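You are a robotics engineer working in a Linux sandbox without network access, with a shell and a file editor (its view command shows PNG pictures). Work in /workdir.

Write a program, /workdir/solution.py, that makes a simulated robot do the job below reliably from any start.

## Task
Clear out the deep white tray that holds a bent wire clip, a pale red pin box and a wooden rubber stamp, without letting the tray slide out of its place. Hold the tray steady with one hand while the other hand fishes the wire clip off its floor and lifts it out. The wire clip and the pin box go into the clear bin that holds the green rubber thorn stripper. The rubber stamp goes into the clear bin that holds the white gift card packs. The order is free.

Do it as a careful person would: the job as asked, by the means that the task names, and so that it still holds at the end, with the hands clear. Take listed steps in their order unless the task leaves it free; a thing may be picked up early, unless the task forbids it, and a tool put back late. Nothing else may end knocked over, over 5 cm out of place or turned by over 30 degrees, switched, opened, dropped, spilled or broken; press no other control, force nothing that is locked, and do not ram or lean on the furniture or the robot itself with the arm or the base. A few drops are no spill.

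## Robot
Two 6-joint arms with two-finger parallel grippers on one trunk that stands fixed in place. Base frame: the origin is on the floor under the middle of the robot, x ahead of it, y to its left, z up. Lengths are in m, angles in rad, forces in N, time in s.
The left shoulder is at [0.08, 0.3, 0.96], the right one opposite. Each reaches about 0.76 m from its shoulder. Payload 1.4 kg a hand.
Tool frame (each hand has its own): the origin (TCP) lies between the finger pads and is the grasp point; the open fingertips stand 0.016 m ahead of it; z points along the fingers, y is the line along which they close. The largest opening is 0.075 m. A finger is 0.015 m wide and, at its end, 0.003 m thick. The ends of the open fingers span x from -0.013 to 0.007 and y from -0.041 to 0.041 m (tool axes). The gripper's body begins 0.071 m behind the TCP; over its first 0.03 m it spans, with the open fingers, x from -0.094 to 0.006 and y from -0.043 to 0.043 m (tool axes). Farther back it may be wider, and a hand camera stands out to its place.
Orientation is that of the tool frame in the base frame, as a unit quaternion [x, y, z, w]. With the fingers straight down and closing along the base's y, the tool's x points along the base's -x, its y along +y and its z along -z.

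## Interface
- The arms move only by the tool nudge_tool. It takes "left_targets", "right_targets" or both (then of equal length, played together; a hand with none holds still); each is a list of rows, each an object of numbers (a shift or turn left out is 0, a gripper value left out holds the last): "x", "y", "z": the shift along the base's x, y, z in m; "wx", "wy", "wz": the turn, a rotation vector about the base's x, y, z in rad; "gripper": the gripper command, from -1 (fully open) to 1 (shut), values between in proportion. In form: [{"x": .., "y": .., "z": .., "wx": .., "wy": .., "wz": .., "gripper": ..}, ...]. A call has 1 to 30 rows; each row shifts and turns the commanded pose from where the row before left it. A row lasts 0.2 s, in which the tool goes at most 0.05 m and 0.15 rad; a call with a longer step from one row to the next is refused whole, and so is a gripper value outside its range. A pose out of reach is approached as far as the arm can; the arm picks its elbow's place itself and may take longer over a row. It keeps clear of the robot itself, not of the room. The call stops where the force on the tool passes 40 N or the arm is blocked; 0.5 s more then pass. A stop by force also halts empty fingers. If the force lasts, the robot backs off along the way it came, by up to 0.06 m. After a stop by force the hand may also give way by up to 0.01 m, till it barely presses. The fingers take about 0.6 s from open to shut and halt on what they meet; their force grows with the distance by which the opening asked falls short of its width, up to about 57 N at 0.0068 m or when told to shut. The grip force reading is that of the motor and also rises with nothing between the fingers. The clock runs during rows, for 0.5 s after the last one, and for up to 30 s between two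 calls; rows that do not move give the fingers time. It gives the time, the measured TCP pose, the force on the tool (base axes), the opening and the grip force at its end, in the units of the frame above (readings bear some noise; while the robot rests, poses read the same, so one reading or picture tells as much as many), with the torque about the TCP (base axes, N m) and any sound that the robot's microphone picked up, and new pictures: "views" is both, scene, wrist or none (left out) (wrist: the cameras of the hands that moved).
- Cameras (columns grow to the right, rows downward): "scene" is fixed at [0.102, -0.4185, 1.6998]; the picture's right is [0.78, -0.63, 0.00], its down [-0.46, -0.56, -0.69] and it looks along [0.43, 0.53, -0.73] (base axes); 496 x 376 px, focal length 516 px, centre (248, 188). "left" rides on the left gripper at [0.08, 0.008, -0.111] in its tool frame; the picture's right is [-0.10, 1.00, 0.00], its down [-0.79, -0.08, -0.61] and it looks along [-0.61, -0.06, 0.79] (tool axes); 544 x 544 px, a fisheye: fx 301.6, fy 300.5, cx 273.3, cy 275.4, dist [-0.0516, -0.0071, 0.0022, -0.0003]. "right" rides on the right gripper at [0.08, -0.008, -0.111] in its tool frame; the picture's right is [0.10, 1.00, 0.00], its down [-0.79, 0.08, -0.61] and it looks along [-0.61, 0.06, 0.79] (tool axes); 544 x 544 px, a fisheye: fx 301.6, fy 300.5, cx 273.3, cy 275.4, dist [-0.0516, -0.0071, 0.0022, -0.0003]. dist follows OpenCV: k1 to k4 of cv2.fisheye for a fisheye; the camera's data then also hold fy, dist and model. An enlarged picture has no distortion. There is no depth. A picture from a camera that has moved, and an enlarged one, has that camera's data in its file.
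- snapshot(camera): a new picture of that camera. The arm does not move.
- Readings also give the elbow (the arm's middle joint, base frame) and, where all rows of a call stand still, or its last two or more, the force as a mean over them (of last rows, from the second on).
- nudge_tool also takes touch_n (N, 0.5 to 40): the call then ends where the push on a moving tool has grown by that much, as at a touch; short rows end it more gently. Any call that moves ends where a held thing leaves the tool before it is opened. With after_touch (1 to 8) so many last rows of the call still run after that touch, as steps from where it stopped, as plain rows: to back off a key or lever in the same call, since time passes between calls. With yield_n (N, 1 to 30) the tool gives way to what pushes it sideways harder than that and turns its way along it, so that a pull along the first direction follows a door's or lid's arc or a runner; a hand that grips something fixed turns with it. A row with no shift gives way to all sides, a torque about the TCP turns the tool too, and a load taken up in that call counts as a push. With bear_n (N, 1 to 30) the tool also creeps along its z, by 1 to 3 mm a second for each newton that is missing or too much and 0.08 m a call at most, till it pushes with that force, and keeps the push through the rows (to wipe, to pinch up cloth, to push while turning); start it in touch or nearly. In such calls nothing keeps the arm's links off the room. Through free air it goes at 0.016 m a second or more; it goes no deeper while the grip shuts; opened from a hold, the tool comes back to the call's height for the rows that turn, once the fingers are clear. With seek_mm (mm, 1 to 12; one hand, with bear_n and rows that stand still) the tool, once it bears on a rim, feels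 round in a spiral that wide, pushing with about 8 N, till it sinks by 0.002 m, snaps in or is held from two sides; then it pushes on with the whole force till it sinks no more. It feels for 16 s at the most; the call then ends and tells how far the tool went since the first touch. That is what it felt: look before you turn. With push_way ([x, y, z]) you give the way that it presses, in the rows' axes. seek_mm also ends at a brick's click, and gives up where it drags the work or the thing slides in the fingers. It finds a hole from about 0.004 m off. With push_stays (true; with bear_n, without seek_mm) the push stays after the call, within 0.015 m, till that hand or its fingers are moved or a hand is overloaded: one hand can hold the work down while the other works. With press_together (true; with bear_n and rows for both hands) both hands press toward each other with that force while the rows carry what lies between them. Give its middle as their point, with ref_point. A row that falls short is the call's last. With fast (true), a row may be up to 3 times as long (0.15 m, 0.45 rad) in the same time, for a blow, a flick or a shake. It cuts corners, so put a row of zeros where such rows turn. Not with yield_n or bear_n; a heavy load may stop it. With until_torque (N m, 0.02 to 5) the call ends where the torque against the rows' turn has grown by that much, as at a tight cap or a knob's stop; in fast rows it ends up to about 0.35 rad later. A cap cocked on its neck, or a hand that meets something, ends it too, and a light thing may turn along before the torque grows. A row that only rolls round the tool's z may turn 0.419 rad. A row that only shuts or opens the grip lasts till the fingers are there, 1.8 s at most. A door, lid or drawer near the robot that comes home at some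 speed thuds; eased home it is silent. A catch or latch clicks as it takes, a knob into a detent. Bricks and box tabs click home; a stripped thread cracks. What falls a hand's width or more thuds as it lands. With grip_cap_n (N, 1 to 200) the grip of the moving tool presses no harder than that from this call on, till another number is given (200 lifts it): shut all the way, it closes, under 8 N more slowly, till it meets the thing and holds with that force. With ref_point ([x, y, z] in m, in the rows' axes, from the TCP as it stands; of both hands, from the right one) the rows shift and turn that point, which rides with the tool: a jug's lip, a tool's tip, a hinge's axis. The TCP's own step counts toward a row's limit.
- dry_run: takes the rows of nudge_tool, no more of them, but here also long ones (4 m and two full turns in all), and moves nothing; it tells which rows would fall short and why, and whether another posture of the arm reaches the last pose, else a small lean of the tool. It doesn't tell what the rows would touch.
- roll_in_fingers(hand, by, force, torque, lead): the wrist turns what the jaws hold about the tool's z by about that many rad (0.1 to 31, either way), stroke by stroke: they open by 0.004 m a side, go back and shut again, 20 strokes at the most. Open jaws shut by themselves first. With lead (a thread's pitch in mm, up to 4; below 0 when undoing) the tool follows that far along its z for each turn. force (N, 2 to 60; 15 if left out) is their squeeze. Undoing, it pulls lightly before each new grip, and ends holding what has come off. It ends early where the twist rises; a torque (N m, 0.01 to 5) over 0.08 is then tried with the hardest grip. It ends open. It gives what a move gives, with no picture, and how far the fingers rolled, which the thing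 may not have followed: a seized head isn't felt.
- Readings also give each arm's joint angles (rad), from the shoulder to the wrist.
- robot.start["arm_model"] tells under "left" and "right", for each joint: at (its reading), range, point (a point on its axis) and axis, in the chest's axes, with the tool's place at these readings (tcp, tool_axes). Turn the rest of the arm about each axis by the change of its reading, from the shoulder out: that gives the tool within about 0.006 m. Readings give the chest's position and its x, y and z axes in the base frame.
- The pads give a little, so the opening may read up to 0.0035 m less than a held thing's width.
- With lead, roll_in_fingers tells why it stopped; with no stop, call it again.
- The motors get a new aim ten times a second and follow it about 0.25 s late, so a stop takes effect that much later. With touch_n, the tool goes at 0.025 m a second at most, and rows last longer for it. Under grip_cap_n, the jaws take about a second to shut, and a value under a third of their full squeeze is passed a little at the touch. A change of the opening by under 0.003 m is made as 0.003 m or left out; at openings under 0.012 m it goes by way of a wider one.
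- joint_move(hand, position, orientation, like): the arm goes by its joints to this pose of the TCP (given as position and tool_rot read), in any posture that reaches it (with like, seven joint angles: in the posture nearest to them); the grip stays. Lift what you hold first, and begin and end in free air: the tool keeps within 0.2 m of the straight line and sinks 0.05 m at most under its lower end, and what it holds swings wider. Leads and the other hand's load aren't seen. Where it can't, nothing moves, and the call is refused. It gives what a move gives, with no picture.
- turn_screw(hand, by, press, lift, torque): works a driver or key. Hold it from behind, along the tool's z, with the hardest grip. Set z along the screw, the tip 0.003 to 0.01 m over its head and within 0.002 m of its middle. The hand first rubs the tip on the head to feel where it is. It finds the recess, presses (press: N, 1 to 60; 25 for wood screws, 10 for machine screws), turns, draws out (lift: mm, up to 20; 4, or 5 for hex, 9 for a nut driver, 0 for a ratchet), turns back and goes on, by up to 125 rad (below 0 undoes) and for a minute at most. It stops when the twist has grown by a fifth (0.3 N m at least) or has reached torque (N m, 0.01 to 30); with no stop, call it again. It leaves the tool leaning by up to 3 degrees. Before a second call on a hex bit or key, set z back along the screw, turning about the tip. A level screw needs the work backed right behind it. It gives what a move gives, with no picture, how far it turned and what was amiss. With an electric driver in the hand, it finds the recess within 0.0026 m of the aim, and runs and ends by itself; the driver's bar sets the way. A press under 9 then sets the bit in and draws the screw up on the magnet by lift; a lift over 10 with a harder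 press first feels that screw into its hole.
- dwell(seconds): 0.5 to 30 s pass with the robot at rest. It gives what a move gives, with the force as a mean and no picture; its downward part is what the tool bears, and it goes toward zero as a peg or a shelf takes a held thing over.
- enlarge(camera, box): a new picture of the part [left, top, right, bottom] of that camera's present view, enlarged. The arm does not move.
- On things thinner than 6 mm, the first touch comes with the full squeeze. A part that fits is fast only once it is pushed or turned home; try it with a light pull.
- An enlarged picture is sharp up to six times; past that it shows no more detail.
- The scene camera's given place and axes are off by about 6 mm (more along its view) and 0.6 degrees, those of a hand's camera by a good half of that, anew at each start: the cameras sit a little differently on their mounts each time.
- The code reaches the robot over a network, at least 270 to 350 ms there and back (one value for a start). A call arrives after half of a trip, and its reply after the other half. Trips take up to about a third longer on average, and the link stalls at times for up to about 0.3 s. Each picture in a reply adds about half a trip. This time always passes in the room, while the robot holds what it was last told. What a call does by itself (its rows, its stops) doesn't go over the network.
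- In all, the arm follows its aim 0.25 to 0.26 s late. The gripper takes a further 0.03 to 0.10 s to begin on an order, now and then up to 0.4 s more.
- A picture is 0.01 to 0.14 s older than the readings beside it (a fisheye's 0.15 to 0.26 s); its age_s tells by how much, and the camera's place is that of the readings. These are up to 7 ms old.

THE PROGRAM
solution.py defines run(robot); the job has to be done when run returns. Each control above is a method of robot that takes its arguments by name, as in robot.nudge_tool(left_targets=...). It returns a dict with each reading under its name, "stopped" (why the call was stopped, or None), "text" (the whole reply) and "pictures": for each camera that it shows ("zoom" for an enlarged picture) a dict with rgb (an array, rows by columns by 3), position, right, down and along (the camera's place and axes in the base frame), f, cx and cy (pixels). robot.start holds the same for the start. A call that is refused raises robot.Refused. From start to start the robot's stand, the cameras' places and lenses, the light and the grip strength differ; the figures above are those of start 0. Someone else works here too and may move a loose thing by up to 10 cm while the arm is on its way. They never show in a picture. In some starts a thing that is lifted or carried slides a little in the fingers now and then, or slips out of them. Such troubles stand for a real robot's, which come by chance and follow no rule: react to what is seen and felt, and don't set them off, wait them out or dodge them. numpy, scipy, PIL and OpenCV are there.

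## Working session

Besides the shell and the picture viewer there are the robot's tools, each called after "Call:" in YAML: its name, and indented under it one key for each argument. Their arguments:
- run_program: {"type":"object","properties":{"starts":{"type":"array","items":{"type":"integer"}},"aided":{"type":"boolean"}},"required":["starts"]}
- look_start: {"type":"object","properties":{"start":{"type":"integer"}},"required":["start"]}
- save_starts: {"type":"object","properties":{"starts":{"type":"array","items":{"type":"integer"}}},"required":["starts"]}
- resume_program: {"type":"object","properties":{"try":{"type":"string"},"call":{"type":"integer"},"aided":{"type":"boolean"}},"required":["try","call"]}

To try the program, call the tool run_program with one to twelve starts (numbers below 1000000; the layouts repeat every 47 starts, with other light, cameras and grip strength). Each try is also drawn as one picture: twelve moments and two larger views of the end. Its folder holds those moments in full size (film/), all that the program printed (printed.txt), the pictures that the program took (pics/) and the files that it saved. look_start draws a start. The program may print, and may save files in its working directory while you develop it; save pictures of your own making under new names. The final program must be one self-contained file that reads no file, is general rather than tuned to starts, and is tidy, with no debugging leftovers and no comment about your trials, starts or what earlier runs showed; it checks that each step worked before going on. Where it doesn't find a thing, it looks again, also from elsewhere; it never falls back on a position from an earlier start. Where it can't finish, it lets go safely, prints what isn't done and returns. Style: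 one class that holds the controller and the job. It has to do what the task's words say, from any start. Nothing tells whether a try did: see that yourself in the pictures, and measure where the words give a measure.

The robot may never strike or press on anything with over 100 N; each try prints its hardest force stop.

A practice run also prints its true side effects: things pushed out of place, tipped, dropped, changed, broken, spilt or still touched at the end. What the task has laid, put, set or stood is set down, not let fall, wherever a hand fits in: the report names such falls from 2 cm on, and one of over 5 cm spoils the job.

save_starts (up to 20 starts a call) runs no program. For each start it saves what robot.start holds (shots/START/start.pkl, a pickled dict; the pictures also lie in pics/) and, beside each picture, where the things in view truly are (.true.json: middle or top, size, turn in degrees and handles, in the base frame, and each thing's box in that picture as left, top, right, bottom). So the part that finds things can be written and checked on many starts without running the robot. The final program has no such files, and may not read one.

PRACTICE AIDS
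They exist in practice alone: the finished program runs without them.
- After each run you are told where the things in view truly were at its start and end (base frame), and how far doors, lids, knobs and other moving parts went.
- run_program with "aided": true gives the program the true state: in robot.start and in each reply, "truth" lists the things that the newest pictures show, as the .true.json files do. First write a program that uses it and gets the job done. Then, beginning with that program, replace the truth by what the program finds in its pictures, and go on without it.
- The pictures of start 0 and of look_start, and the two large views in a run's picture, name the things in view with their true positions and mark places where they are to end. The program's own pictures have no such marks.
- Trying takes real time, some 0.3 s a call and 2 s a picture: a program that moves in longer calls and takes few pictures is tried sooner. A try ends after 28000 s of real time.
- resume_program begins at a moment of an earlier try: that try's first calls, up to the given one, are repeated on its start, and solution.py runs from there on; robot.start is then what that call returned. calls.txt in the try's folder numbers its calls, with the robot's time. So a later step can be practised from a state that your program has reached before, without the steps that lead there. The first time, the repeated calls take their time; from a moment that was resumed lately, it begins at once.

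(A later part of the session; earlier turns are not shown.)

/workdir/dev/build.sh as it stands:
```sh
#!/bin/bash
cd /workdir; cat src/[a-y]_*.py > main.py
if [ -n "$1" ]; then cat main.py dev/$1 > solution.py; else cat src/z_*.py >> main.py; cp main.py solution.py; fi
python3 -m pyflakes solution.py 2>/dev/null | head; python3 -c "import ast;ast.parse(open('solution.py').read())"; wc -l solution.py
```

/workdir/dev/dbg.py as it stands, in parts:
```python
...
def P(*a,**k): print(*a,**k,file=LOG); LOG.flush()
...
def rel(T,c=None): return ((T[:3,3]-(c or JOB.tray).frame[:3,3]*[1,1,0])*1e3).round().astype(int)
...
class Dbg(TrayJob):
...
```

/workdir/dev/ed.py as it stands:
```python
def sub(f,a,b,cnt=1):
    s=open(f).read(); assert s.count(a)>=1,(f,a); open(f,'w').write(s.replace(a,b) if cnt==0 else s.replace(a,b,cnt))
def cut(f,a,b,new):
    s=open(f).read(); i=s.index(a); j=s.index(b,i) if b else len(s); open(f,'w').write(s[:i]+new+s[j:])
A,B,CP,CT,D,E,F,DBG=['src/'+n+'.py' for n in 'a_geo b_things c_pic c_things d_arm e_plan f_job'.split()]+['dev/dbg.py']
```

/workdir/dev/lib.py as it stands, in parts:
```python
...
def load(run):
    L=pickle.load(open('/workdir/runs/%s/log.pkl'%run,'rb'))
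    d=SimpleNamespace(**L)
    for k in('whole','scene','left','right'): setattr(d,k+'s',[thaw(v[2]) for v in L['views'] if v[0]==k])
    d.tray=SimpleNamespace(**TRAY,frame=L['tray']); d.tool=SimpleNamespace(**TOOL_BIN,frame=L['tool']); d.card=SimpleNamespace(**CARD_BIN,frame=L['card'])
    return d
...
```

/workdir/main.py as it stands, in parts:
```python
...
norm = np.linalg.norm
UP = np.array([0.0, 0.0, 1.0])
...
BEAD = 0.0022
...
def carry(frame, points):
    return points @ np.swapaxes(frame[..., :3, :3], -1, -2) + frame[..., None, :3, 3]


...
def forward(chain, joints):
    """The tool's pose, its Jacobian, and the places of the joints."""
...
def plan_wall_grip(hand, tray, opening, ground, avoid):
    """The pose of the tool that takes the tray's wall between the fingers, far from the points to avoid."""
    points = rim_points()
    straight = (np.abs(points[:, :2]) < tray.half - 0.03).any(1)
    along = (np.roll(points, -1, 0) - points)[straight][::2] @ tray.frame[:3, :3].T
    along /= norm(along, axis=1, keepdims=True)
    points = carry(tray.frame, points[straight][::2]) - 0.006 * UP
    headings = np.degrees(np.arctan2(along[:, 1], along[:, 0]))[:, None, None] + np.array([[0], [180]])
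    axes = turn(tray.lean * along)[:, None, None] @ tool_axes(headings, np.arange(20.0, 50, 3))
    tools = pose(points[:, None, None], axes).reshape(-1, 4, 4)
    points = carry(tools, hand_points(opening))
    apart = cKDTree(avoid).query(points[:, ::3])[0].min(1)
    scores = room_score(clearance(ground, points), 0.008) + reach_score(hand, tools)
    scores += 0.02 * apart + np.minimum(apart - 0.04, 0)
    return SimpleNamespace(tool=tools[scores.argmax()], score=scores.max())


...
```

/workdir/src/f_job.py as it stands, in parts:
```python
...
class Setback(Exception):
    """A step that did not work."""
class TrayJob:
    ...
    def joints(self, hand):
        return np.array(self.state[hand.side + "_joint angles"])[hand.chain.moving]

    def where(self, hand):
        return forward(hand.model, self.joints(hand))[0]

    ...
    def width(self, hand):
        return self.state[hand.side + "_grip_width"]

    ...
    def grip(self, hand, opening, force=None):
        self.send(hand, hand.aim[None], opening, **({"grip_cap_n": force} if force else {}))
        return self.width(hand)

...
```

```bash
cd /workdir; grep -n "TRUTH tray" -B3 -A1 runs/016_start{28,29,17}/log.txt | cut -c1-190; sed -n '/^hold_tray/,$p' runs/016_start23/log.txt | grep -v "outline\|  look" | cut -c1-180 | head -130
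```

```text
hold_tray right  t177 call 76
   wall 9 [-75 -82 964] h79 t39
  settle [ -75  -82 1009] calls 1 True lack [-1.2 -0.6  7.4] lead [-1.5  2.7  4.6] [6.5, 0.8, 2.0]
  settle [-75 -82 986] calls 1 True lack [ 0.1 -0.   1. ] lead [-0.7  1.9  6.1] [-3.3, -0.5, -3.5]
  settle [-75 -82 974] calls 1 True lack [-0.1 -0.1 -2.9] lead [-0.8  1.8  3.2] [6.6, 1.8, 3.2]
  settle [-75 -82 964] calls 1 True lack [0.4 1.2 2.4] lead [-0.4  3.   5.6] [7.2, 3.3, 2.4]
   TRUTH clip [547.  75. 913.] -> [547.  77. 915.] 93.0 2
   TRUTH box [540.   5. 924.] -> [540.   8. 925.] 2.0 1
  grip 0 -> 2.8 13.5 moved [-0.3  1.6 -0.4]
approach left wire clip  t206 call 83
   fit wire clip [34, 35] n 4224 [ -1  63 911] yaw 1 lean 0 gap 0 m [91 67] 0.5s err [-2.  3. -0.] y93 t2
   fit wire clip [34, 35, 25, 28, 29] n 1 [ -1  62 911] yaw -1 lean 0 gap -0 m [82 57 63 80 84] 0.7s err [-1.  1. -0.] y93 t2
  settle [ 10  76 998] calls 2 True lack [-1.1 -0.2  3.2] lead [-1.6 -2.2  4.6] [-1.6, 1.5, -2.1]
   fit wire clip [36, 37] n 3984 [ -2  63 911] yaw 1 lean 0 gap 0 m [89 67] 0.5s err [-3.  2.  0.] y93 t2
   fit wire clip [36, 37, 34, 35, 25, 28, 29] n 1 [ -1  62 911] yaw -0 lean 0 gap -0 m [85 58 87 59 60 76 83] 1.0s err [-2.  1. -0.] y93 t2
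   grips 17 [  7  76 931] h16 t38 o37 w5 c11 |
pick left wire clip  t216 call 90
  grip 37 -> 38.1 0.0 moved [-0.6  0.1  0.5]
  settle [  7  76 995] calls 0 True lack [-4.6 -0.7  0. ] lead [-1.3 -2.2  3.4] [-3.1, 1.3, -2.9]
  settle [  7  76 971] calls 1 True lack [-0.2 -0.   1.1] lead [-1.5 -2.2  4.5] [3.1, -1.5, 1.6]
  settle [  7  76 953] calls 1 True lack [ 1.5 -0.4  1.2] lead [-0.  -2.6  5.7] [5.3, -2.7, 1.7]
  settle [  7  76 941] calls 1 True lack [-0.3 -0.  -2.3] lead [-0.3 -2.6  3.4] [4.2, -2.8, 1.2]
  settle [  7  76 931] calls 1 True lack [-0.5  0.  -0.3] lead [-0.8 -2.6  3. ] [4.4, -2.3, 2.0]
  grip 0 -> 2.2 25.9 moved [-0.3 -0.2 -1.4]
   TRUTH clip [544.  75. 914.] -> [ 545.   76. 1023.] 87.0 1
   fit wire clip [38, 39] n 3000 [  -2   62 1020] yaw -4 lean 2 gap 109 m [74 86] 0.5s err [-1.  2.  1.] y87 t1
  slid [ 1.2  1.  -2.5] [ 1.6 -0.2  2.7] w 0.0022
  grip 32 -> 31.9 0.1 moved [ 0.1 -0.   0. ]
set_down left bin with the thorn stripper   t242 call 102
   place 44 [ -9  21 911] h-60 t39 perch 0 sink 0 lean 1 cl 8 6
   TRUTH clip [ 544.   76. 1023.] -> [ 542.  242. 1028.] 12.0 4
  tray sc 117 [538.6  13.2] -0.1
   fit wire clip [41, 42] n 3000 [  14  230 1023] yaw -81 lean 7 gap 111 m [88 80] 0.6s err [ 7.  6. -2.] y12 t4
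  slid [-2.   0.   4.1] [ 2.9 -1.7  0.5] w 0.0022
   place 47 [ -3  29 911] h-68 t35 perch -0 sink 0 lean 1 cl 8 6
   TRUTH clip [ 542.  242. 1028.] -> [ 550.  251. 1031.] 3.0 12
   TRUTH clip [ 550.  251. 1031.] -> [551. 259. 959.] 1.0 5
  settle [ 33 236 973] calls 1 True lack [-1.8 -0.9 -4.2] lead [-0.8 -0.9 -5.3] [5.4, 1.7, 1.8]
   TRUTH clip [551. 259. 959.] -> [549. 259. 926.] 1.0 5
  settle [ 33 236 955] calls 1 True lack [ 1.1 -0.9 11.1] lead [ 0.3 -1.8  5.8] [13.3, 2.7, 2.9]
   TRUTH clip [549. 259. 926.] -> [549. 257. 918.] 1.0 4
  settle [ 33 236 933] calls 1 True lack [ 0.4  1.1 -2.4] lead [ 0.7 -0.8  3.4] [9.1, 1.9, 3.1]
  grip 16 -> 16.4 0.1 moved [0.1 1.  0. ]
survey t266 call 112
  tray sc 117 [538.7  13.5] -0.1
inspect left bin with the thorn stripper t269 call 116
find wire clip bin with the thorn stripper t296 call 126
   fit wire clip [43, 46, 47] n 16632 [ 60 -26 914] yaw -164 lean 0 gap -0 m [ 7 12  5] 1.1s err [  35. -268.   -1.] y1 t3
   fit wire clip [44, 48, 49, 50] n 11890 [ 22 244 914] yaw -90 lean 0 gap 3 m [60 72 71 21] 2.6s err [ 4.  1. -0.] y1 t3
find pin box bin with the thorn stripper t296 call 126
   fit pin box [43, 46, 47] n 33274 [  1 -13 924] yaw -178 lean 0 gap 0 m [112  14 107] 1.8s err [-0. -0.  0.] y2 t0
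transfer left right pin box bin with the thorn stripper t296 call 126
   grips 27 [ -2 -13 932] h1 t39 o71 w40 c14 | 27 [  3 -13 930] h1 t38 o67 w40 c14 | -3 [-10  -8 941] h-51 t43 o47 w41 c-2 |
   place 29 [-25 -22 925] h-12 t40 perch 0 sink 0 lean 1 cl 6 8
approach left pin box  t296 call 126
   fit pin box [51, 52] n 5280 [  1 -13 924] yaw 2 lean 0 gap 0 m [ 49 112] 0.8s err [ 0. -0.  0.] y2 t0
   fit pin box [51, 52, 43, 46, 47] n 1 [  1 -13 924] yaw -178 lean 0 gap 0 m [ 46 112 112  14 107] 1.0s err [-0. -0.  0.] y2 t0
  settle [ -2 -13 998] calls 1 True lack [0.7 1.9 1.7] lead [ 2.2  0.  -4.6] [6.8, -5.6, 3.2]
   fit pin box [53, 54] n 5280 [  0 -13 924] yaw 3 lean 0 gap 0 m [ 31 107] 0.8s err [-1.  0.  0.] y2 t0
   fit pin box [53, 54, 51, 52, 43, 46, 47] n 1 [  0 -13 924] yaw -179 lean 0 gap -0 m [ 31 106  46 112 112  14 107] 1.4s err [-1. -0.  0.] y2 t0
   grips 27 [  1 -13 931] h1 t38 o71 w40 c14 |
pick left pin box  t316 call 132
  grip 71 -> 71.0 0.0 moved [0. 0. 0.]
  settle [  1 -13 995] calls 1 True lack [-1.1  0.6 -1.2] lead [ 1.7  0.2 -4.9] [-6.9, 4.5, -3.5]
  settle [  1 -13 971] calls 2 True lack [-0.  -0.5 11.6] lead [ 1.3 -1.1  9.3] [-1.2, 1.1, -2.5]
  settle [  1 -13 953] calls 1 True lack [-0.6 -0.  -2.4] lead [ 0.8 -1.1  6.9] [5.7, -5.4, 2.7]
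  settle [  1 -13 941] calls 1 True lack [ 1.7  0.2 -0.4] lead [ 2.4 -0.9  6.5] [9.3, -7.6, 2.7]
  settle [  1 -13 931] calls 1 True lack [0.3 0.1 0.4] lead [ 2.7 -0.8  6.9] [2.6, -3.4, 1.1]
  grip 0 -> 39.7 9.5 moved [-0.3 -0.   0.2]
   TRUTH box [538.   7. 924.] -> [546.  15. 924.] -4.0 0
   TEXT ['stopped in row 8 (left hand): the held thing left the tool; the commanded pose is now the measured one']
SETBACK in pick the left arm stopped: stopped in row 8 (left hand): the held thing left the tool; the commanded pose is now the measured one
SETBACK in transfer the left arm stopped: stopped in row 8 (left hand): the held thing left the tool; the commanded pose is now the measured one
SETBACK in fill the left arm stopped: stopped in row 8 (left hand): the held thing left the tool; the commanded pose is now the measured one
fill bin with the thorn stripper wire clip t337 call 141
survey t337 call 141
  grip 0 -> 0.0 11.7 moved [ 0.3 -0.2  0.2]
  tray sc 116 [538.9  13.2] -0.2
inspect left bin with the thorn stripper t341 call 146
find wire clip bin with the thorn stripper t368 call 156
   fit wire clip [55, 58, 59] n 16632 [ 46 -17 914] yaw 88 lean 0 gap -0 m [25  6  0] 1.0s err [  27. -243.   -1.] y1 t3
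   fit wire clip [56, 60, 61, 62] n 11890 [ 22 244 914] yaw -91 lean 0 gap 3 m [60 77 73 34] 2.4s err [ 4.  1. -0.] y1 t3
find pin box bin with the thorn stripper t368 call 156
   fit pin box [55, 58, 59] n 33274 [ 11  -6 924] yaw -4 lean 0 gap 0 m [112  18 104] 1.7s err [ 2. -0. -0.] y-4 t0
transfer left right pin box bin with the thorn stripper t368 call 156
   grips 27 [  2  -6 931] h-4 t36 o68 w40 c14 | 27 [ 12  -7 926] h-4 t46 o72 w40 c13 | 25 [ 14  -7 938] h-2 t42 o68 w41 c13 |
   place 28 [-25 -23 925] h-12 t37 perch 0 sink 0 lean 1 cl 6 7
approach left pin box  t368 call 156
   fit pin box [63, 64] n 5280 [  9  -6 924] yaw 175 lean 0 gap 0 m [ 70 112] 0.7s err [-0.  0. -0.] y-4 t0
   fit pin box [63, 64, 55, 58, 59] n 1 [ 11  -6 924] yaw -4 lean 0 gap 0 m [ 72 112 112  18 104] 0.9s err [ 2. -0. -0.] y-4 t0
  settle [  2  -6 998] calls 1 True lack [1.  0.5 5.3] lead [-0.4  0.8 -2.2] [3.5, -2.8, 2.2]
   fit pin box [65, 66] n 5280 [  9  -6 924] yaw 175 lean 0 gap 0 m [ 50 106] 0.7s err [-0.  0. -0.] y-4 t0
   fit pin box [65, 66, 63, 64, 55, 58, 59] n 1 [ 11  -6 924] yaw -4 lean 0 gap 0 m [ 50 105  73 112 112  18 104] 1.2s err [ 2. -0. -0.] y-4 t0
   grips 27 [ 12  -6 925] h-4 t39 o72 w40 c13 |
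pick left pin box  t385 call 162
  grip 72 -> 71.9 0.1 moved [-0.3 -0.2  0.4]
  settle [ 12  -6 993] calls 1 True lack [1.7 2.  0. ] lead [ 1.6  3.  -2.6] [-8.6, 4.2, -4.1]
  settle [ 12  -6 965] calls 1 True lack [-0.6 -1.   3.9] lead [1.  2.  1.3] [8.6, -6.9, 2.7]
  settle [ 12  -6 947] calls 1 True lack [ 0.3 -0.4 -0.3] lead [1.3 1.6 0.9] [5.3, -4.9, 2.0]
  settle [ 12  -6 935] calls 1 True lack [-0.2 -0.2  0.1] lead [1.1 1.5 1. ] [6.3, -4.7, 2.1]
  settle [ 12  -6 925] calls 1 True lack [-0.5  0.  -1.5] lead [ 0.6  1.5 -0.5] [10.3, -6.5, 2.7]
  grip 0 -> 39.4 15.0 moved [-0.4  0.3 -1.2]
   TRUTH box [546.  15. 924.] -> [ 548.   19. 1034.] -3.0 5
   fit pin box [67, 68] n 3000 [  12   -2 1034] yaw -3 lean 5 gap 105 m [65 64] 0.7s err [ 1.  0. -0.] y-3 t5
  slid [ 0.5  0.7 -1.6] [-0.   0.4 -1.1] w 0.0394
set_down left bin with the thorn stripper   t405 call 172
   place 27 [-21 -22 926] h-16 t41 perch 0 sink 0 lean 2 cl 7 9
   TRUTH box [ 548.   19. 1034.] -> [555.  96. 953.] -25.0 43
   TEXT ['stopped in row 5 (left hand): the held thing left the tool; the commanded pose is now the measured one']
SETBACK in set_down the left arm stopped: stopped in row 5 (left hand): the held thing left the tool; the commanded pose is now the measured one
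SETBACK in transfer the left arm stopped: stopped in row 5 (left hand): the held thing left the tool; the commanded pose is now the measured one
SETBACK in fill the left arm stopped: stopped in row 5 (left hand): the held thing left the tool; the commanded pose is now the measured one
fill bin with the thorn stripper wire clip t410 call 173
survey t410 call 173
  grip 0 -> 0.0 31.6 moved [0. 0. 0.]
  tray sc 115 [539.1  13.6] -0.1
inspect left bin with the thorn stripper t414 call 178
find wire clip bin with the thorn stripper t442 call 188
   fit wire clip [69, 72, 73] n 16632 [-17 120 914] yaw 13 lean 0 gap -0 m [ 2 12 15] 0.9s err [ -19. -110.   -1.] y1 t3
   fit wire clip [70, 74, 75, 76] n 11890 [ 21 244 913] yaw -91 lean 0 gap 2 m [61 75 67 54] 2.2s err [ 3.  1. -1.] y1 t3
find pin box bin with the thorn stripper t442 call 188
   fit pin box [69, 72, 73] n 33274 [ 18  75 953] yaw 155 lean 43 gap -0 m [ 88 113  90] 1.5s err [ 0. -0. -0.] y-25 t43
transfer left right pin box bin with the thorn stripper t442 call 188
   grips 24 [ 25  72 969] h-25 t34 o64 w41 c8 | 23 [ 24  73 967] h-24 t35 o62 w41 c8 | 18 [ 20  75 966] h-43 t34 o67 w45 c7 |
   place -13 [-30 -19 942] h7 t15 perch 0 sink 0 lean 23 cl 8 15
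approach left pin box  t442 call 188
   fit pin box [77, 78] n 3696 [ 18  76 952] yaw 155 lean 42 gap -0 m [93 85] 0.7s err [-0.  1. -1.] y-25 t43
   fit pin box [77, 78, 69, 72, 73] n 1 [ 18  76 952] yaw 155 lean 42 gap 0 m [ 93  85  88 114  90] 0.9s err [ 0.  0. -0.] y-25 t43
  settle [  25   72 1017] calls 2 True lack [-0.6  0.3 -3.9] lead [-1.9 -1.3 -2. ] [1.1, -0.3, 1.4]
   fit pin box [79, 80] n 3696 [ 18  76 952] yaw 155 lean 41 gap -0 m [94 83] 0.6s err [-0.  1. -1.] y-25 t43
```

```bash
cd /workdir; sed -n '/^hold_tray/,$p' runs/016_start23/log.txt | grep -v "outline\|  look" | cut -c1-180 | tail -n +131; grep -h -A4 "^hold_tray" runs/016*/log.txt | grep wall; grep -h "grip 0 -> [23]\.[0-9] 1[0-9]" runs/016*/log.txt
```

```text
   fit pin box [79, 80, 77, 78, 69, 72, 73] n 1 [ 18  76 952] yaw 155 lean 42 gap -0 m [ 93  83  93  85  88 114  90] 1.2s err [ 0.  0. -1.] y-25 t43
   grips 25 [ 26  72 969] h-25 t34 o64 w40 c8 |
pick left pin box  t460 call 195
  grip 64 -> 62.9 0.0 moved [0. 0. 0.]
  settle [  26   72 1020] calls 0 True lack [0.5 1.4 0. ] lead [-1.9 -1.3 -2. ] [-2.1, 1.4, -0.9]
  settle [  26   72 1009] calls 1 True lack [1.1 1.  8.6] lead [-0.8 -0.3  6.6] [7.8, -1.4, 3.6]
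  settle [ 26  72 991] calls 1 True lack [0.4 0.  1.7] lead [-0.4 -0.3  8.3] [0.5, 0.0, -0.5]
  settle [ 26  72 979] calls 1 True lack [ 0.6  1.  -1.1] lead [0.2 0.8 7.2] [11.0, -4.0, 4.3]
  settle [ 26  72 969] calls 1 True lack [-0.4 -1.  -0.4] lead [-0.2 -0.2  6.8] [4.1, -1.3, 1.4]
   TRUTH box [555.  96. 953.] -> [553.  95. 951.] -26.0 38
  grip 0 -> 39.4 14.2 moved [-0.3 -0.8  0. ]
   TRUTH box [553.  95. 951.] -> [ 555.   94. 1051.] -26.0 46
   fit pin box [81, 82] n 3000 [  18   73 1051] yaw 153 lean 43 gap 97 m [88 68] 0.7s err [ 0. -0. -1.] y-26 t46
  slid [2.8 1.1 2. ] [0.4 3.4 0.6] w 0.0394
set_down left bin with the thorn stripper   t477 call 204
   place -10 [-28 -20 942] h0 t17 perch 0 sink 0 lean 22 cl 11 14
   TRUTH box [ 555.   94. 1052.] -> [ 554.   94. 1056.] -26.0 47
   TRUTH box [ 554.   94. 1056.] -> [ 542.  213. 1052.] -9.0 39
  tray sc 110 [539.3  13.7] -0.3
   fit pin box [84, 85] n 3000 [   5  193 1054] yaw 171 lean 39 gap 103 m [92 73] 0.7s err [1. 0. 0.] y-9 t39
  slid [0.2 0.2 0.6] [-0.1  1.  -0.2] w 0.0394
   place -8 [-30 -15 941] h8 t16 perch 0 sink 0 lean 21 cl 8 19
   TRUTH box [ 541.  213. 1054.] -> [ 536.  219. 1062.] -1.0 39
   TRUTH box [ 536.  219. 1062.] -> [530. 219. 985.] -1.0 27
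   TRUTH box [530. 219. 985.] -> [530. 219. 972.] -1.0 25
  settle [  9 198 996] calls 2 True lack [ 1.3 -0.2  7.7] lead [1.2 0.  3.5] [-7.9, 0.9, -4.4]
   TRUTH box [530. 219. 972.] -> [532. 219. 968.] 0.0 24
  settle [  9 198 978] calls 1 True lack [-0.   0.7 -5.4] lead [ 1.1  0.7 -1.9] [-6.7, 0.5, -3.7]
   TRUTH box [532. 219. 968.] -> [531. 219. 951.] 0.0 22
  settle [  9 198 966] calls 1 True lack [-0.   0.8 -0.6] lead [ 1.1  1.6 -2.5] [7.4, -1.8, 3.1]
   TRUTH box [531. 219. 951.] -> [530. 219. 941.] 0.0 21
  settle [  9 198 956] calls 1 True lack [0.4 0.7 0.2] lead [ 1.5  2.2 -2.3] [0.4, -0.4, 0.7]
   TRUTH box [530. 219. 941.] -> [537. 218. 928.] -10.0 0
  grip 53 -> 53.3 0.1 moved [ 0.3  1.3 -4.7]
survey t500 call 217
  tray sc 110 [539.4  13.7] -0.1
inspect left bin with the thorn stripper t503 call 221
find wire clip bin with the thorn stripper t530 call 231
   fit wire clip [86, 89, 90] n 16632 [-66 -98 911] yaw 76 lean 0 gap -0 m [12 -1  3] 0.9s err [ -73. -324.   -3.] y2 t3
   fit wire clip [87, 91, 92, 93] n 11890 [ 21 244 913] yaw -89 lean 0 gap 2 m [ 3 70 67 14] 2.2s err [ 4.  0. -2.] y2 t3
find pin box bin with the thorn stripper t530 call 231
   fit pin box [86, 89, 90] n 33264 [  70 -146  924] yaw 88 lean 0 gap 0 m [-18 -35 -21] 1.5s err [  70. -343.   -4.] y-10 t0
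   fit pin box [87, 91, 92, 93] n 23770 [  1 201 924] yaw -7 lean 0 gap 0 m [ 50  75  42 108] 3.6s err [ 1.  4. -4.] y-10 t0
END t543 [np.True_, np.True_, np.True_]
   wall 9 [-74 -83 964] h79 t39
   wall 9 [-74 -83 964] h80 t39
   wall 9 [-76 -81 964] h78 t39
   wall 9 [-74 -83 964] h79 t39
   wall 9 [-75 -82 964] h79 t39
   wall 9 [-75 -82 964] h79 t39
   wall 9 [-74 -83 964] h79 t39
   wall 9 [-75 -82 964] h79 t39
   wall 9 [-74 -82 964] h79 t39
   wall 9 [-74 -82 964] h79 t39
  grip 0 -> 2.7 11.8 moved [-0.1  0.2 -2. ]
  grip 0 -> 2.8 11.8 moved [-1.   0.8 -1.1]
  grip 0 -> 2.7 13.4 moved [-1.2  1.7  0.4]
  grip 0 -> 2.8 13.5 moved [-0.3  1.6 -0.4]
  grip 0 -> 2.9 12.0 moved [-0.8  0.9  0.2]
  grip 0 -> 2.8 11.2 moved [-0.3  0.9 -0.5]
  grip 0 -> 2.8 11.9 moved [-0.3  0.8 -2.6]
  grip 0 -> 2.7 13.9 moved [-1.  -0.4 -0.8]
  grip 0 -> 2.9 12.5 moved [-0.4  0.6 -0.1]
```

View /workdir/runs/016_start23/film.png

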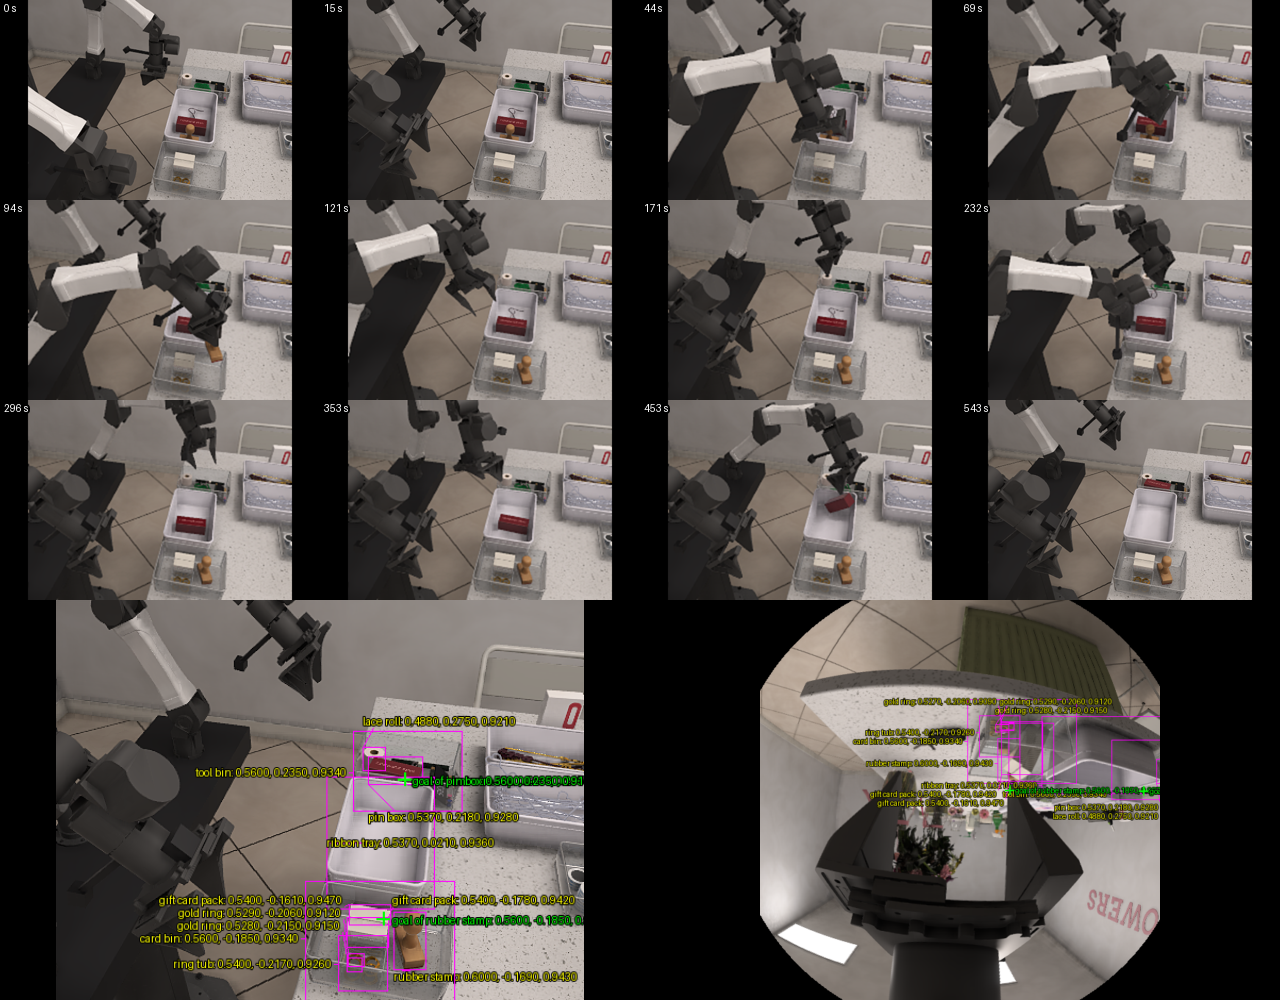

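```bash
cd /workdir; python3 - <<'E'
exec(open('dev/ed.py').read())
sub(E,"    points = carry(tray.frame, points[straight][::2]) - 0.006 * UP\n","    points = carry(tray.frame, points[straight][::2]) - 0.006 * UP + BEAD * np.cross(UP, along)\n")
s=open(DBG).read()
open('dev/drop.py','w').write(s+'''
_send=Dbg.send
def send(s,hand,aims,opening=None,**o):
    if not hasattr(s,'drng'):
        s.drng=np.random.default_rng(int(s.robot.start['pictures']['scene']['rgb'].sum())); s.todo={t.name:s.drng.uniform(.07,.31) for t in s.things}; s.path=0
    if not hand.load: s.path=0
    elif hand.load.name in s.todo:
        p=forward(hand.chain,np.vstack([hand.aim,aims]))[0][:,:3,3]; c=s.path+np.cumsum(norm(np.diff(p,axis=0),axis=1)); s.path=c[-1]
        if c[-1]>s.todo[hand.load.name]:
            k=np.argmax(c>s.todo.pop(hand.load.name)); _send(s,hand,aims[:k+1]); P('DROP',hand.load.name,rel(s.where(hand)),'path %.2f'%c[k])
            s.grip(hand,s.width(hand)+.008); s.robot.dwell(seconds=1); s.grip(hand,0); hand.aim=s.joints(hand)
            raise Setback('dropped on purpose')
    _send(s,hand,aims,opening,**o)
Dbg.send=send
''')
E
dev/build.sh drop.py
```

```text
1389 solution.py
```

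Call:
run_program:
  starts: [0,1,2,3,4,5]
  aided: true

```text
start 0: the program ran to its end; ended at 669 s after 277 calls; force stops 0; side effects: none; picture: runs/017_start0/film.png
truly, at the start (base frame, m): rubber stamp middle [0.54, -0.005, 0.943], turned 0.0 degrees; card bin middle [0.56, -0.135, 0.934], turned 90.0 degrees; ribbon tray middle [0.54, 0.07, 0.936], turned 90.0 degrees; bent wire clip middle [0.547, 0.125, 0.913], turned 90.0 degrees; tool bin middle [0.56, 0.285, 0.934], turned 90.0 degrees; pin box middle [0.54, 0.055, 0.924], turned 0.0 degrees; gold ring middle [0.529, -0.179, 0.912], turned -150.0 degrees; lace roll middle [0.488, 0.325, 0.921], turned 89.0 degrees; gold ring middle [0.528, -0.165, 0.915], turned -90.0 degrees; gold ring middle [0.527, -0.156, 0.909], turned 150.0 degrees; gold ring middle [0.529, -0.156, 0.912], turned -130.0 degrees; ring tub middle [0.54, -0.167, 0.926], turned 90.0 degrees; gold ring middle [0.552, -0.17, 0.915], turned -110.0 degrees; key bunch middle [0.603, -0.251, 0.908], turned 0.0 degrees; gold ring middle [0.551, -0.156, 0.912], turned -170.0 degrees; gift card pack middle [0.54, -0.128, 0.942], turned 90.0 degrees
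truly, at the end (base frame, m): rubber stamp middle [0.612, -0.145, 0.943], turned -70.0 degrees; card bin middle [0.56, -0.135, 0.934], turned 90.0 degrees; ribbon tray middle [0.538, 0.07, 0.936], turned 91.0 degrees; bent wire clip middle [0.54, 0.296, 0.918], turned 12.0 degrees; tool bin middle [0.56, 0.285, 0.934], turned 90.0 degrees; pin box middle [0.528, 0.262, 0.928], turned -14.0 degrees; lace roll middle [0.488, 0.325, 0.921], turned 89.0 degrees; thorn stripper middle [0.549, 0.286, 0.906], turned 89.0 degrees; gold ring middle [0.528, -0.166, 0.915], turned -90.0 degrees; ring tub middle [0.54, -0.167, 0.926], turned 90.0 degrees; gold ring middle [0.551, -0.179, 0.912], turned 170.0 degrees; gold ring middle [0.552, -0.17, 0.915], turned -110.0 degrees; gift card pack middle [0.54, -0.128, 0.942], turned 90.0 degrees; stub wire bundle middle [0.584, 0.343, 0.909], turned 90.0 degrees; gold ring middle [0.551, -0.156, 0.912], turned -170.0 degrees; gift card pack middle [0.54, -0.111, 0.947], turned 90.0 degrees
Setback: dropped on purpose.
Setback: dropped on purpose.
Setback: dropped on purpose.
Done: the rubber stamp into the bin with the gift cards.
Done: the wire clip into the bin with the thorn stripper.
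Done: the pin box into the bin with the thorn stripper.

start 1: the program ran to its end; ended at 471 s after 199 calls; force stops 0; side effects: pin box was dropped, not set down; pin box was let fall 11 cm into its place; picture: runs/017_start1/film.png
truly, at the start (base frame, m): rubber stamp middle [0.54, -0.105, 0.943], turned 0.0 degrees; card bin middle [0.56, -0.235, 0.934], turned 90.0 degrees; ribbon tray middle [0.54, -0.03, 0.936], turned 90.0 degrees; bent wire clip middle [0.547, 0.025, 0.913], turned 90.0 degrees; tool bin middle [0.56, 0.185, 0.934], turned 90.0 degrees; pin box middle [0.54, -0.045, 0.924], turned 0.0 degrees; lace roll middle [0.488, 0.225, 0.921], turned 89.0 degrees; gold ring middle [0.527, -0.256, 0.909], turned 150.0 degrees; gold ring middle [0.528, -0.265, 0.915], turned -90.0 degrees; gold ring middle [0.529, -0.256, 0.912], turned -130.0 degrees; ring tub middle [0.54, -0.267, 0.926], turned 90.0 degrees; gift card pack middle [0.54, -0.228, 0.942], turned 90.0 degrees; gift card pack middle [0.54, -0.211, 0.947], turned 90.0 degrees; thorn stripper middle [0.549, 0.186, 0.906], turned 89.0 degrees; stub wire bundle middle [0.584, 0.243, 0.909], turned 90.0 degrees; key bunch middle [0.603, -0.351, 0.908], turned 0.0 degrees
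truly, at the end (base frame, m): rubber stamp middle [0.614, -0.25, 0.943], turned 98.0 degrees; card bin middle [0.56, -0.235, 0.934], turned 90.0 degrees; ribbon tray middle [0.542, -0.031, 0.936], turned 90.0 degrees; bent wire clip middle [0.534, 0.198, 0.918], turned 11.0 degrees; tool bin middle [0.56, 0.185, 0.934], turned 90.0 degrees; pin box middle [0.555, 0.151, 0.928], turned 8.0 degrees; lace roll middle [0.488, 0.225, 0.921], turned 89.0 degrees; gift card pack middle [0.54, -0.228, 0.942], turned 90.0 degrees; gold ring middle [0.528, -0.266, 0.915], turned -90.0 degrees; gold ring middle [0.529, -0.279, 0.912], turned -150.0 degrees; gift card pack middle [0.54, -0.211, 0.947], turned 90.0 degrees; gold ring middle [0.527, -0.279, 0.909], turned 130.0 degrees; gold ring middle [0.529, -0.256, 0.912], turned -130.0 degrees; gold ring middle [0.527, -0.257, 0.909], turned 150.0 degrees; ring tub middle [0.54, -0.267, 0.926], turned 90.0 degrees; gold ring middle [0.552, -0.27, 0.915], turned -110.0 degrees
Setback: dropped on purpose.
Setback: dropped on purpose.
Setback: dropped on purpose.
Done: the rubber stamp into the bin with the gift cards.
Done: the wire clip into the bin with the thorn stripper.
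Done: the pin box into the bin with the thorn stripper.

start 2: the program ran to its end; ended at 658 s after 280 calls; force stops 0; side effects: rubber stamp was dropped, not set down; rubber stamp was let fall 13 cm into its place; picture: runs/017_start2/film.png
truly, at the start (base frame, m): rubber stamp middle [0.54, -0.055, 0.943], turned 0.0 degrees; card bin middle [0.56, -0.185, 0.934], turned 90.0 degrees; ribbon tray middle [0.54, 0.02, 0.936], turned 90.0 degrees; bent wire clip middle [0.547, 0.075, 0.913], turned 90.0 degrees; tool bin middle [0.56, 0.235, 0.934], turned 90.0 degrees; pin box middle [0.54, 0.005, 0.924], turned 0.0 degrees; lace roll middle [0.488, 0.275, 0.921], turned 89.0 degrees; gold ring middle [0.527, -0.229, 0.909], turned 130.0 degrees; gold ring middle [0.529, -0.229, 0.912], turned -150.0 degrees; gold ring middle [0.528, -0.215, 0.915], turned -90.0 degrees; gold ring middle [0.529, -0.206, 0.912], turned -130.0 degrees; ring tub middle [0.54, -0.217, 0.926], turned 90.0 degrees; thorn stripper middle [0.549, 0.236, 0.906], turned 89.0 degrees; gold ring middle [0.552, -0.22, 0.915], turned -110.0 degrees; gold ring middle [0.551, -0.206, 0.912], turned -170.0 degrees; gift card pack middle [0.54, -0.178, 0.942], turned 90.0 degrees
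truly, at the end (base frame, m): rubber stamp middle [0.63, -0.207, 0.927], turned 96.0 degrees; card bin middle [0.56, -0.185, 0.934], turned 90.0 degrees; ribbon tray middle [0.541, 0.019, 0.936], turned 90.0 degrees; bent wire clip middle [0.556, 0.253, 0.917], turned 12.0 degrees; tool bin middle [0.56, 0.235, 0.934], turned 90.0 degrees; pin box middle [0.548, 0.212, 0.928], turned -11.0 degrees; lace roll middle [0.488, 0.275, 0.921], turned 89.0 degrees; gold ring middle [0.529, -0.229, 0.912], turned -150.0 degrees; gold ring middle [0.528, -0.216, 0.915], turned -90.0 degrees; ring tub middle [0.54, -0.217, 0.926], turned 90.0 degrees; gold ring middle [0.529, -0.207, 0.912], turned -130.0 degrees; gold ring middle [0.527, -0.207, 0.909], turned 150.0 degrees; gift card pack middle [0.54, -0.178, 0.942], turned 90.0 degrees; gold ring middle [0.551, -0.229, 0.912], turned 170.0 degrees; gold ring middle [0.552, -0.22, 0.915], turned -110.0 degrees; gift card pack middle [0.54, -0.161, 0.947], turned 90.0 degrees
Setback: dropped on purpose.
Setback: dropped on purpose.
Setback: the fingers missed the wire clip.
Setback: dropped on purpose.
Done: the rubber stamp into the bin with the gift cards.
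Done: the wire clip into the bin with the thorn stripper.
Done: the pin box into the bin with the thorn stripper.

start 3: the program ran to its end; ended at 493 s after 201 calls; force stops 0; side effects: rubber stamp was dropped, not set down; rubber stamp was let fall 12 cm into its place; picture: runs/017_start3/film.png
truly, at the start (base frame, m): rubber stamp middle [0.54, -0.005, 0.943], turned 0.0 degrees; card bin middle [0.56, -0.135, 0.934], turned 90.0 degrees; ribbon tray middle [0.54, 0.07, 0.936], turned 90.0 degrees; bent wire clip middle [0.547, 0.125, 0.913], turned 90.0 degrees; tool bin middle [0.56, 0.285, 0.934], turned 90.0 degrees; pin box middle [0.54, 0.055, 0.924], turned 0.0 degrees; gold ring middle [0.527, -0.179, 0.909], turned 130.0 degrees; gold ring middle [0.529, -0.179, 0.912], turned -150.0 degrees; lace roll middle [0.488, 0.325, 0.921], turned 89.0 degrees; gold ring middle [0.528, -0.165, 0.915], turned -90.0 degrees; gold ring middle [0.527, -0.156, 0.909], turned 150.0 degrees; gold ring middle [0.529, -0.156, 0.912], turned -130.0 degrees; gold ring middle [0.551, -0.179, 0.912], turned 170.0 degrees; ring tub middle [0.54, -0.167, 0.926], turned 90.0 degrees; gold ring middle [0.553, -0.179, 0.909], turned 90.0 degrees; gold ring middle [0.552, -0.17, 0.915], turned -110.0 degrees
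truly, at the end (base frame, m): rubber stamp middle [0.616, -0.155, 0.943], turned -65.0 degrees; card bin middle [0.56, -0.135, 0.934], turned 90.0 degrees; ribbon tray middle [0.541, 0.07, 0.936], turned 90.0 degrees; bent wire clip middle [0.542, 0.268, 0.918], turned -22.0 degrees; tool bin middle [0.56, 0.285, 0.934], turned 90.0 degrees; pin box middle [0.53, 0.288, 0.934], turned 59.0 degrees; lace roll middle [0.488, 0.325, 0.921], turned 89.0 degrees; thorn stripper middle [0.55, 0.286, 0.906], turned 89.0 degrees; gold ring middle [0.529, -0.179, 0.912], turned -150.0 degrees; gold ring middle [0.528, -0.166, 0.915], turned -90.0 degrees; ring tub middle [0.54, -0.167, 0.926], turned 90.0 degrees; gold ring middle [0.529, -0.156, 0.912], turned -130.0 degrees; gold ring middle [0.527, -0.157, 0.909], turned 150.0 degrees; gold ring middle [0.551, -0.179, 0.912], turned 170.0 degrees; gold ring middle [0.553, -0.179, 0.909], turned 90.0 degrees; gold ring middle [0.552, -0.17, 0.915], turned -110.0 degrees
Setback: dropped on purpose.
Setback: dropped on purpose.
Setback: dropped on purpose.
Done: the rubber stamp into the bin with the gift cards.
Done: the wire clip into the bin with the thorn stripper.
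Done: the pin box into the bin with the thorn stripper.

start 4: the program ran to its end; ended at 462 s after 192 calls; force stops 0; side effects: rubber stamp was dropped, not set down; wire clip was dropped, not set down; rubber stamp was let fall 11 cm into its place; bent wire clip was let fall 6 cm into its place; picture: runs/017_start4/film.png
truly, at the start (base frame, m): rubber stamp middle [0.54, -0.105, 0.943], turned 0.0 degrees; card bin middle [0.56, -0.235, 0.934], turned 90.0 degrees; ribbon tray middle [0.54, -0.03, 0.936], turned 90.0 degrees; bent wire clip middle [0.547, 0.025, 0.913], turned 90.0 degrees; tool bin middle [0.56, 0.185, 0.934], turned 90.0 degrees; pin box middle [0.54, -0.045, 0.924], turned 0.0 degrees; lace roll middle [0.488, 0.225, 0.921], turned 89.0 degrees; gold ring middle [0.527, -0.256, 0.909], turned 150.0 degrees; gold ring middle [0.528, -0.265, 0.915], turned -90.0 degrees; gold ring middle [0.529, -0.256, 0.912], turned -130.0 degrees; ring tub middle [0.54, -0.267, 0.926], turned 90.0 degrees; gold ring middle [0.552, -0.27, 0.915], turned -110.0 degrees; gold ring middle [0.551, -0.256, 0.912], turned -170.0 degrees; gift card pack middle [0.54, -0.228, 0.942], turned 90.0 degrees; gift card pack middle [0.54, -0.211, 0.947], turned 90.0 degrees; thorn stripper middle [0.549, 0.186, 0.906], turned 89.0 degrees
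truly, at the end (base frame, m): rubber stamp middle [0.625, -0.249, 0.943], turned -84.0 degrees; card bin middle [0.56, -0.235, 0.934], turned 90.0 degrees; ribbon tray middle [0.541, -0.031, 0.936], turned 89.0 degrees; bent wire clip middle [0.541, 0.19, 0.918], turned 69.0 degrees; tool bin middle [0.56, 0.185, 0.934], turned 90.0 degrees; pin box middle [0.547, 0.16, 0.93], turned -8.0 degrees; lace roll middle [0.488, 0.225, 0.921], turned 89.0 degrees; gold ring middle [0.528, -0.266, 0.915], turned -90.0 degrees; gift card pack middle [0.54, -0.228, 0.942], turned 90.0 degrees; gold ring middle [0.529, -0.279, 0.912], turned -150.0 degrees; gift card pack middle [0.54, -0.211, 0.947], turned 90.0 degrees; gold ring middle [0.529, -0.257, 0.912], turned -130.0 degrees; gold ring middle [0.527, -0.257, 0.909], turned 150.0 degrees; ring tub middle [0.54, -0.267, 0.926], turned 90.0 degrees; gold ring middle [0.552, -0.27, 0.915], turned -110.0 degrees; gold ring middle [0.551, -0.279, 0.912], turned 170.0 degrees
Setback: dropped on purpose.
Setback: dropped on purpose.
Setback: dropped on purpose.
Done: the rubber stamp into the bin with the gift cards.
Done: the wire clip into the bin with the thorn stripper.
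Done: the pin box into the bin with the thorn stripper.

start 5: the program ran to its end; ended at 1362 s after 510 calls; force stops 0; side effects: rubber stamp was dropped, not set down; pin box was dropped, not set down; rubber stamp was let fall 11 cm into its place; pin box was let fall 10 cm into its place; picture: runs/017_start5/film.png
truly, at the start (base frame, m): rubber stamp middle [0.54, -0.055, 0.943], turned 0.0 degrees; card bin middle [0.56, -0.185, 0.934], turned 90.0 degrees; ribbon tray middle [0.54, 0.02, 0.936], turned 90.0 degrees; bent wire clip middle [0.547, 0.075, 0.913], turned 90.0 degrees; tool bin middle [0.56, 0.235, 0.934], turned 90.0 degrees; pin box middle [0.54, 0.005, 0.924], turned 0.0 degrees; lace roll middle [0.488, 0.275, 0.921], turned 89.0 degrees; gold ring middle [0.528, -0.215, 0.915], turned -90.0 degrees; gold ring middle [0.529, -0.206, 0.912], turned -130.0 degrees; ring tub middle [0.54, -0.217, 0.926], turned 90.0 degrees; thorn stripper middle [0.549, 0.236, 0.906], turned 89.0 degrees; gold ring middle [0.552, -0.22, 0.915], turned -110.0 degrees; gold ring middle [0.551, -0.206, 0.912], turned -170.0 degrees; gift card pack middle [0.54, -0.178, 0.942], turned 90.0 degrees; gift card pack middle [0.54, -0.161, 0.947], turned 90.0 degrees; stub wire bundle middle [0.584, 0.293, 0.909], turned 90.0 degrees
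truly, at the end (base frame, m): rubber stamp middle [0.572, -0.032, 0.918], turned -42.0 degrees; card bin middle [0.56, -0.185, 0.934], turned 90.0 degrees; ribbon tray middle [0.538, 0.028, 0.936], turned 93.0 degrees; bent wire clip middle [0.528, 0.228, 0.918], turned 30.0 degrees; tool bin middle [0.56, 0.235, 0.934], turned 90.0 degrees; pin box middle [0.544, 0.108, 0.924], turned -3.0 degrees; lace roll middle [0.488, 0.275, 0.921], turned 89.0 degrees; gold ring middle [0.528, -0.215, 0.915], turned -90.0 degrees; ring tub middle [0.54, -0.217, 0.926], turned 90.0 degrees; gold ring middle [0.529, -0.206, 0.912], turned -130.0 degrees; gold ring middle [0.527, -0.206, 0.909], turned 150.0 degrees; gift card pack middle [0.54, -0.178, 0.942], turned 90.0 degrees; gift card pack middle [0.54, -0.161, 0.947], turned 90.0 degrees; gold ring middle [0.552, -0.22, 0.915], turned -110.0 degrees; thorn stripper middle [0.549, 0.236, 0.906], turned 89.0 degrees; gold ring middle [0.551, -0.206, 0.912], turned -170.0 degrees
Setback: dropped on purpose.
Setback: the fingers missed the rubber stamp.
Setback: the fingers missed the rubber stamp.
Setback: the fingers missed the rubber stamp.
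Setback: dropped on purpose.
Setback: dropped on purpose.
Setback: the hand did not get down to the pin box.
Setback: the hand did not get down to the pin box.
Setback: the rubber stamp was not seen in its bin.
Setback: the rubber stamp was not seen in its bin.
Setback: the rubber stamp was not seen in its bin.
Setback: the rubber stamp was not seen in its bin.
Setback: the hand did not get down to the pin box.
Setback: the hand did not get down to the pin box.
Setback: the hand did not get down to the pin box.
Setback: the hand did not get down to the pin box.
Not done: the rubber stamp into the bin with the gift cards.
Done: the wire clip into the bin with the thorn stripper.
Not done: the pin box into the bin with the thorn stripper.
```

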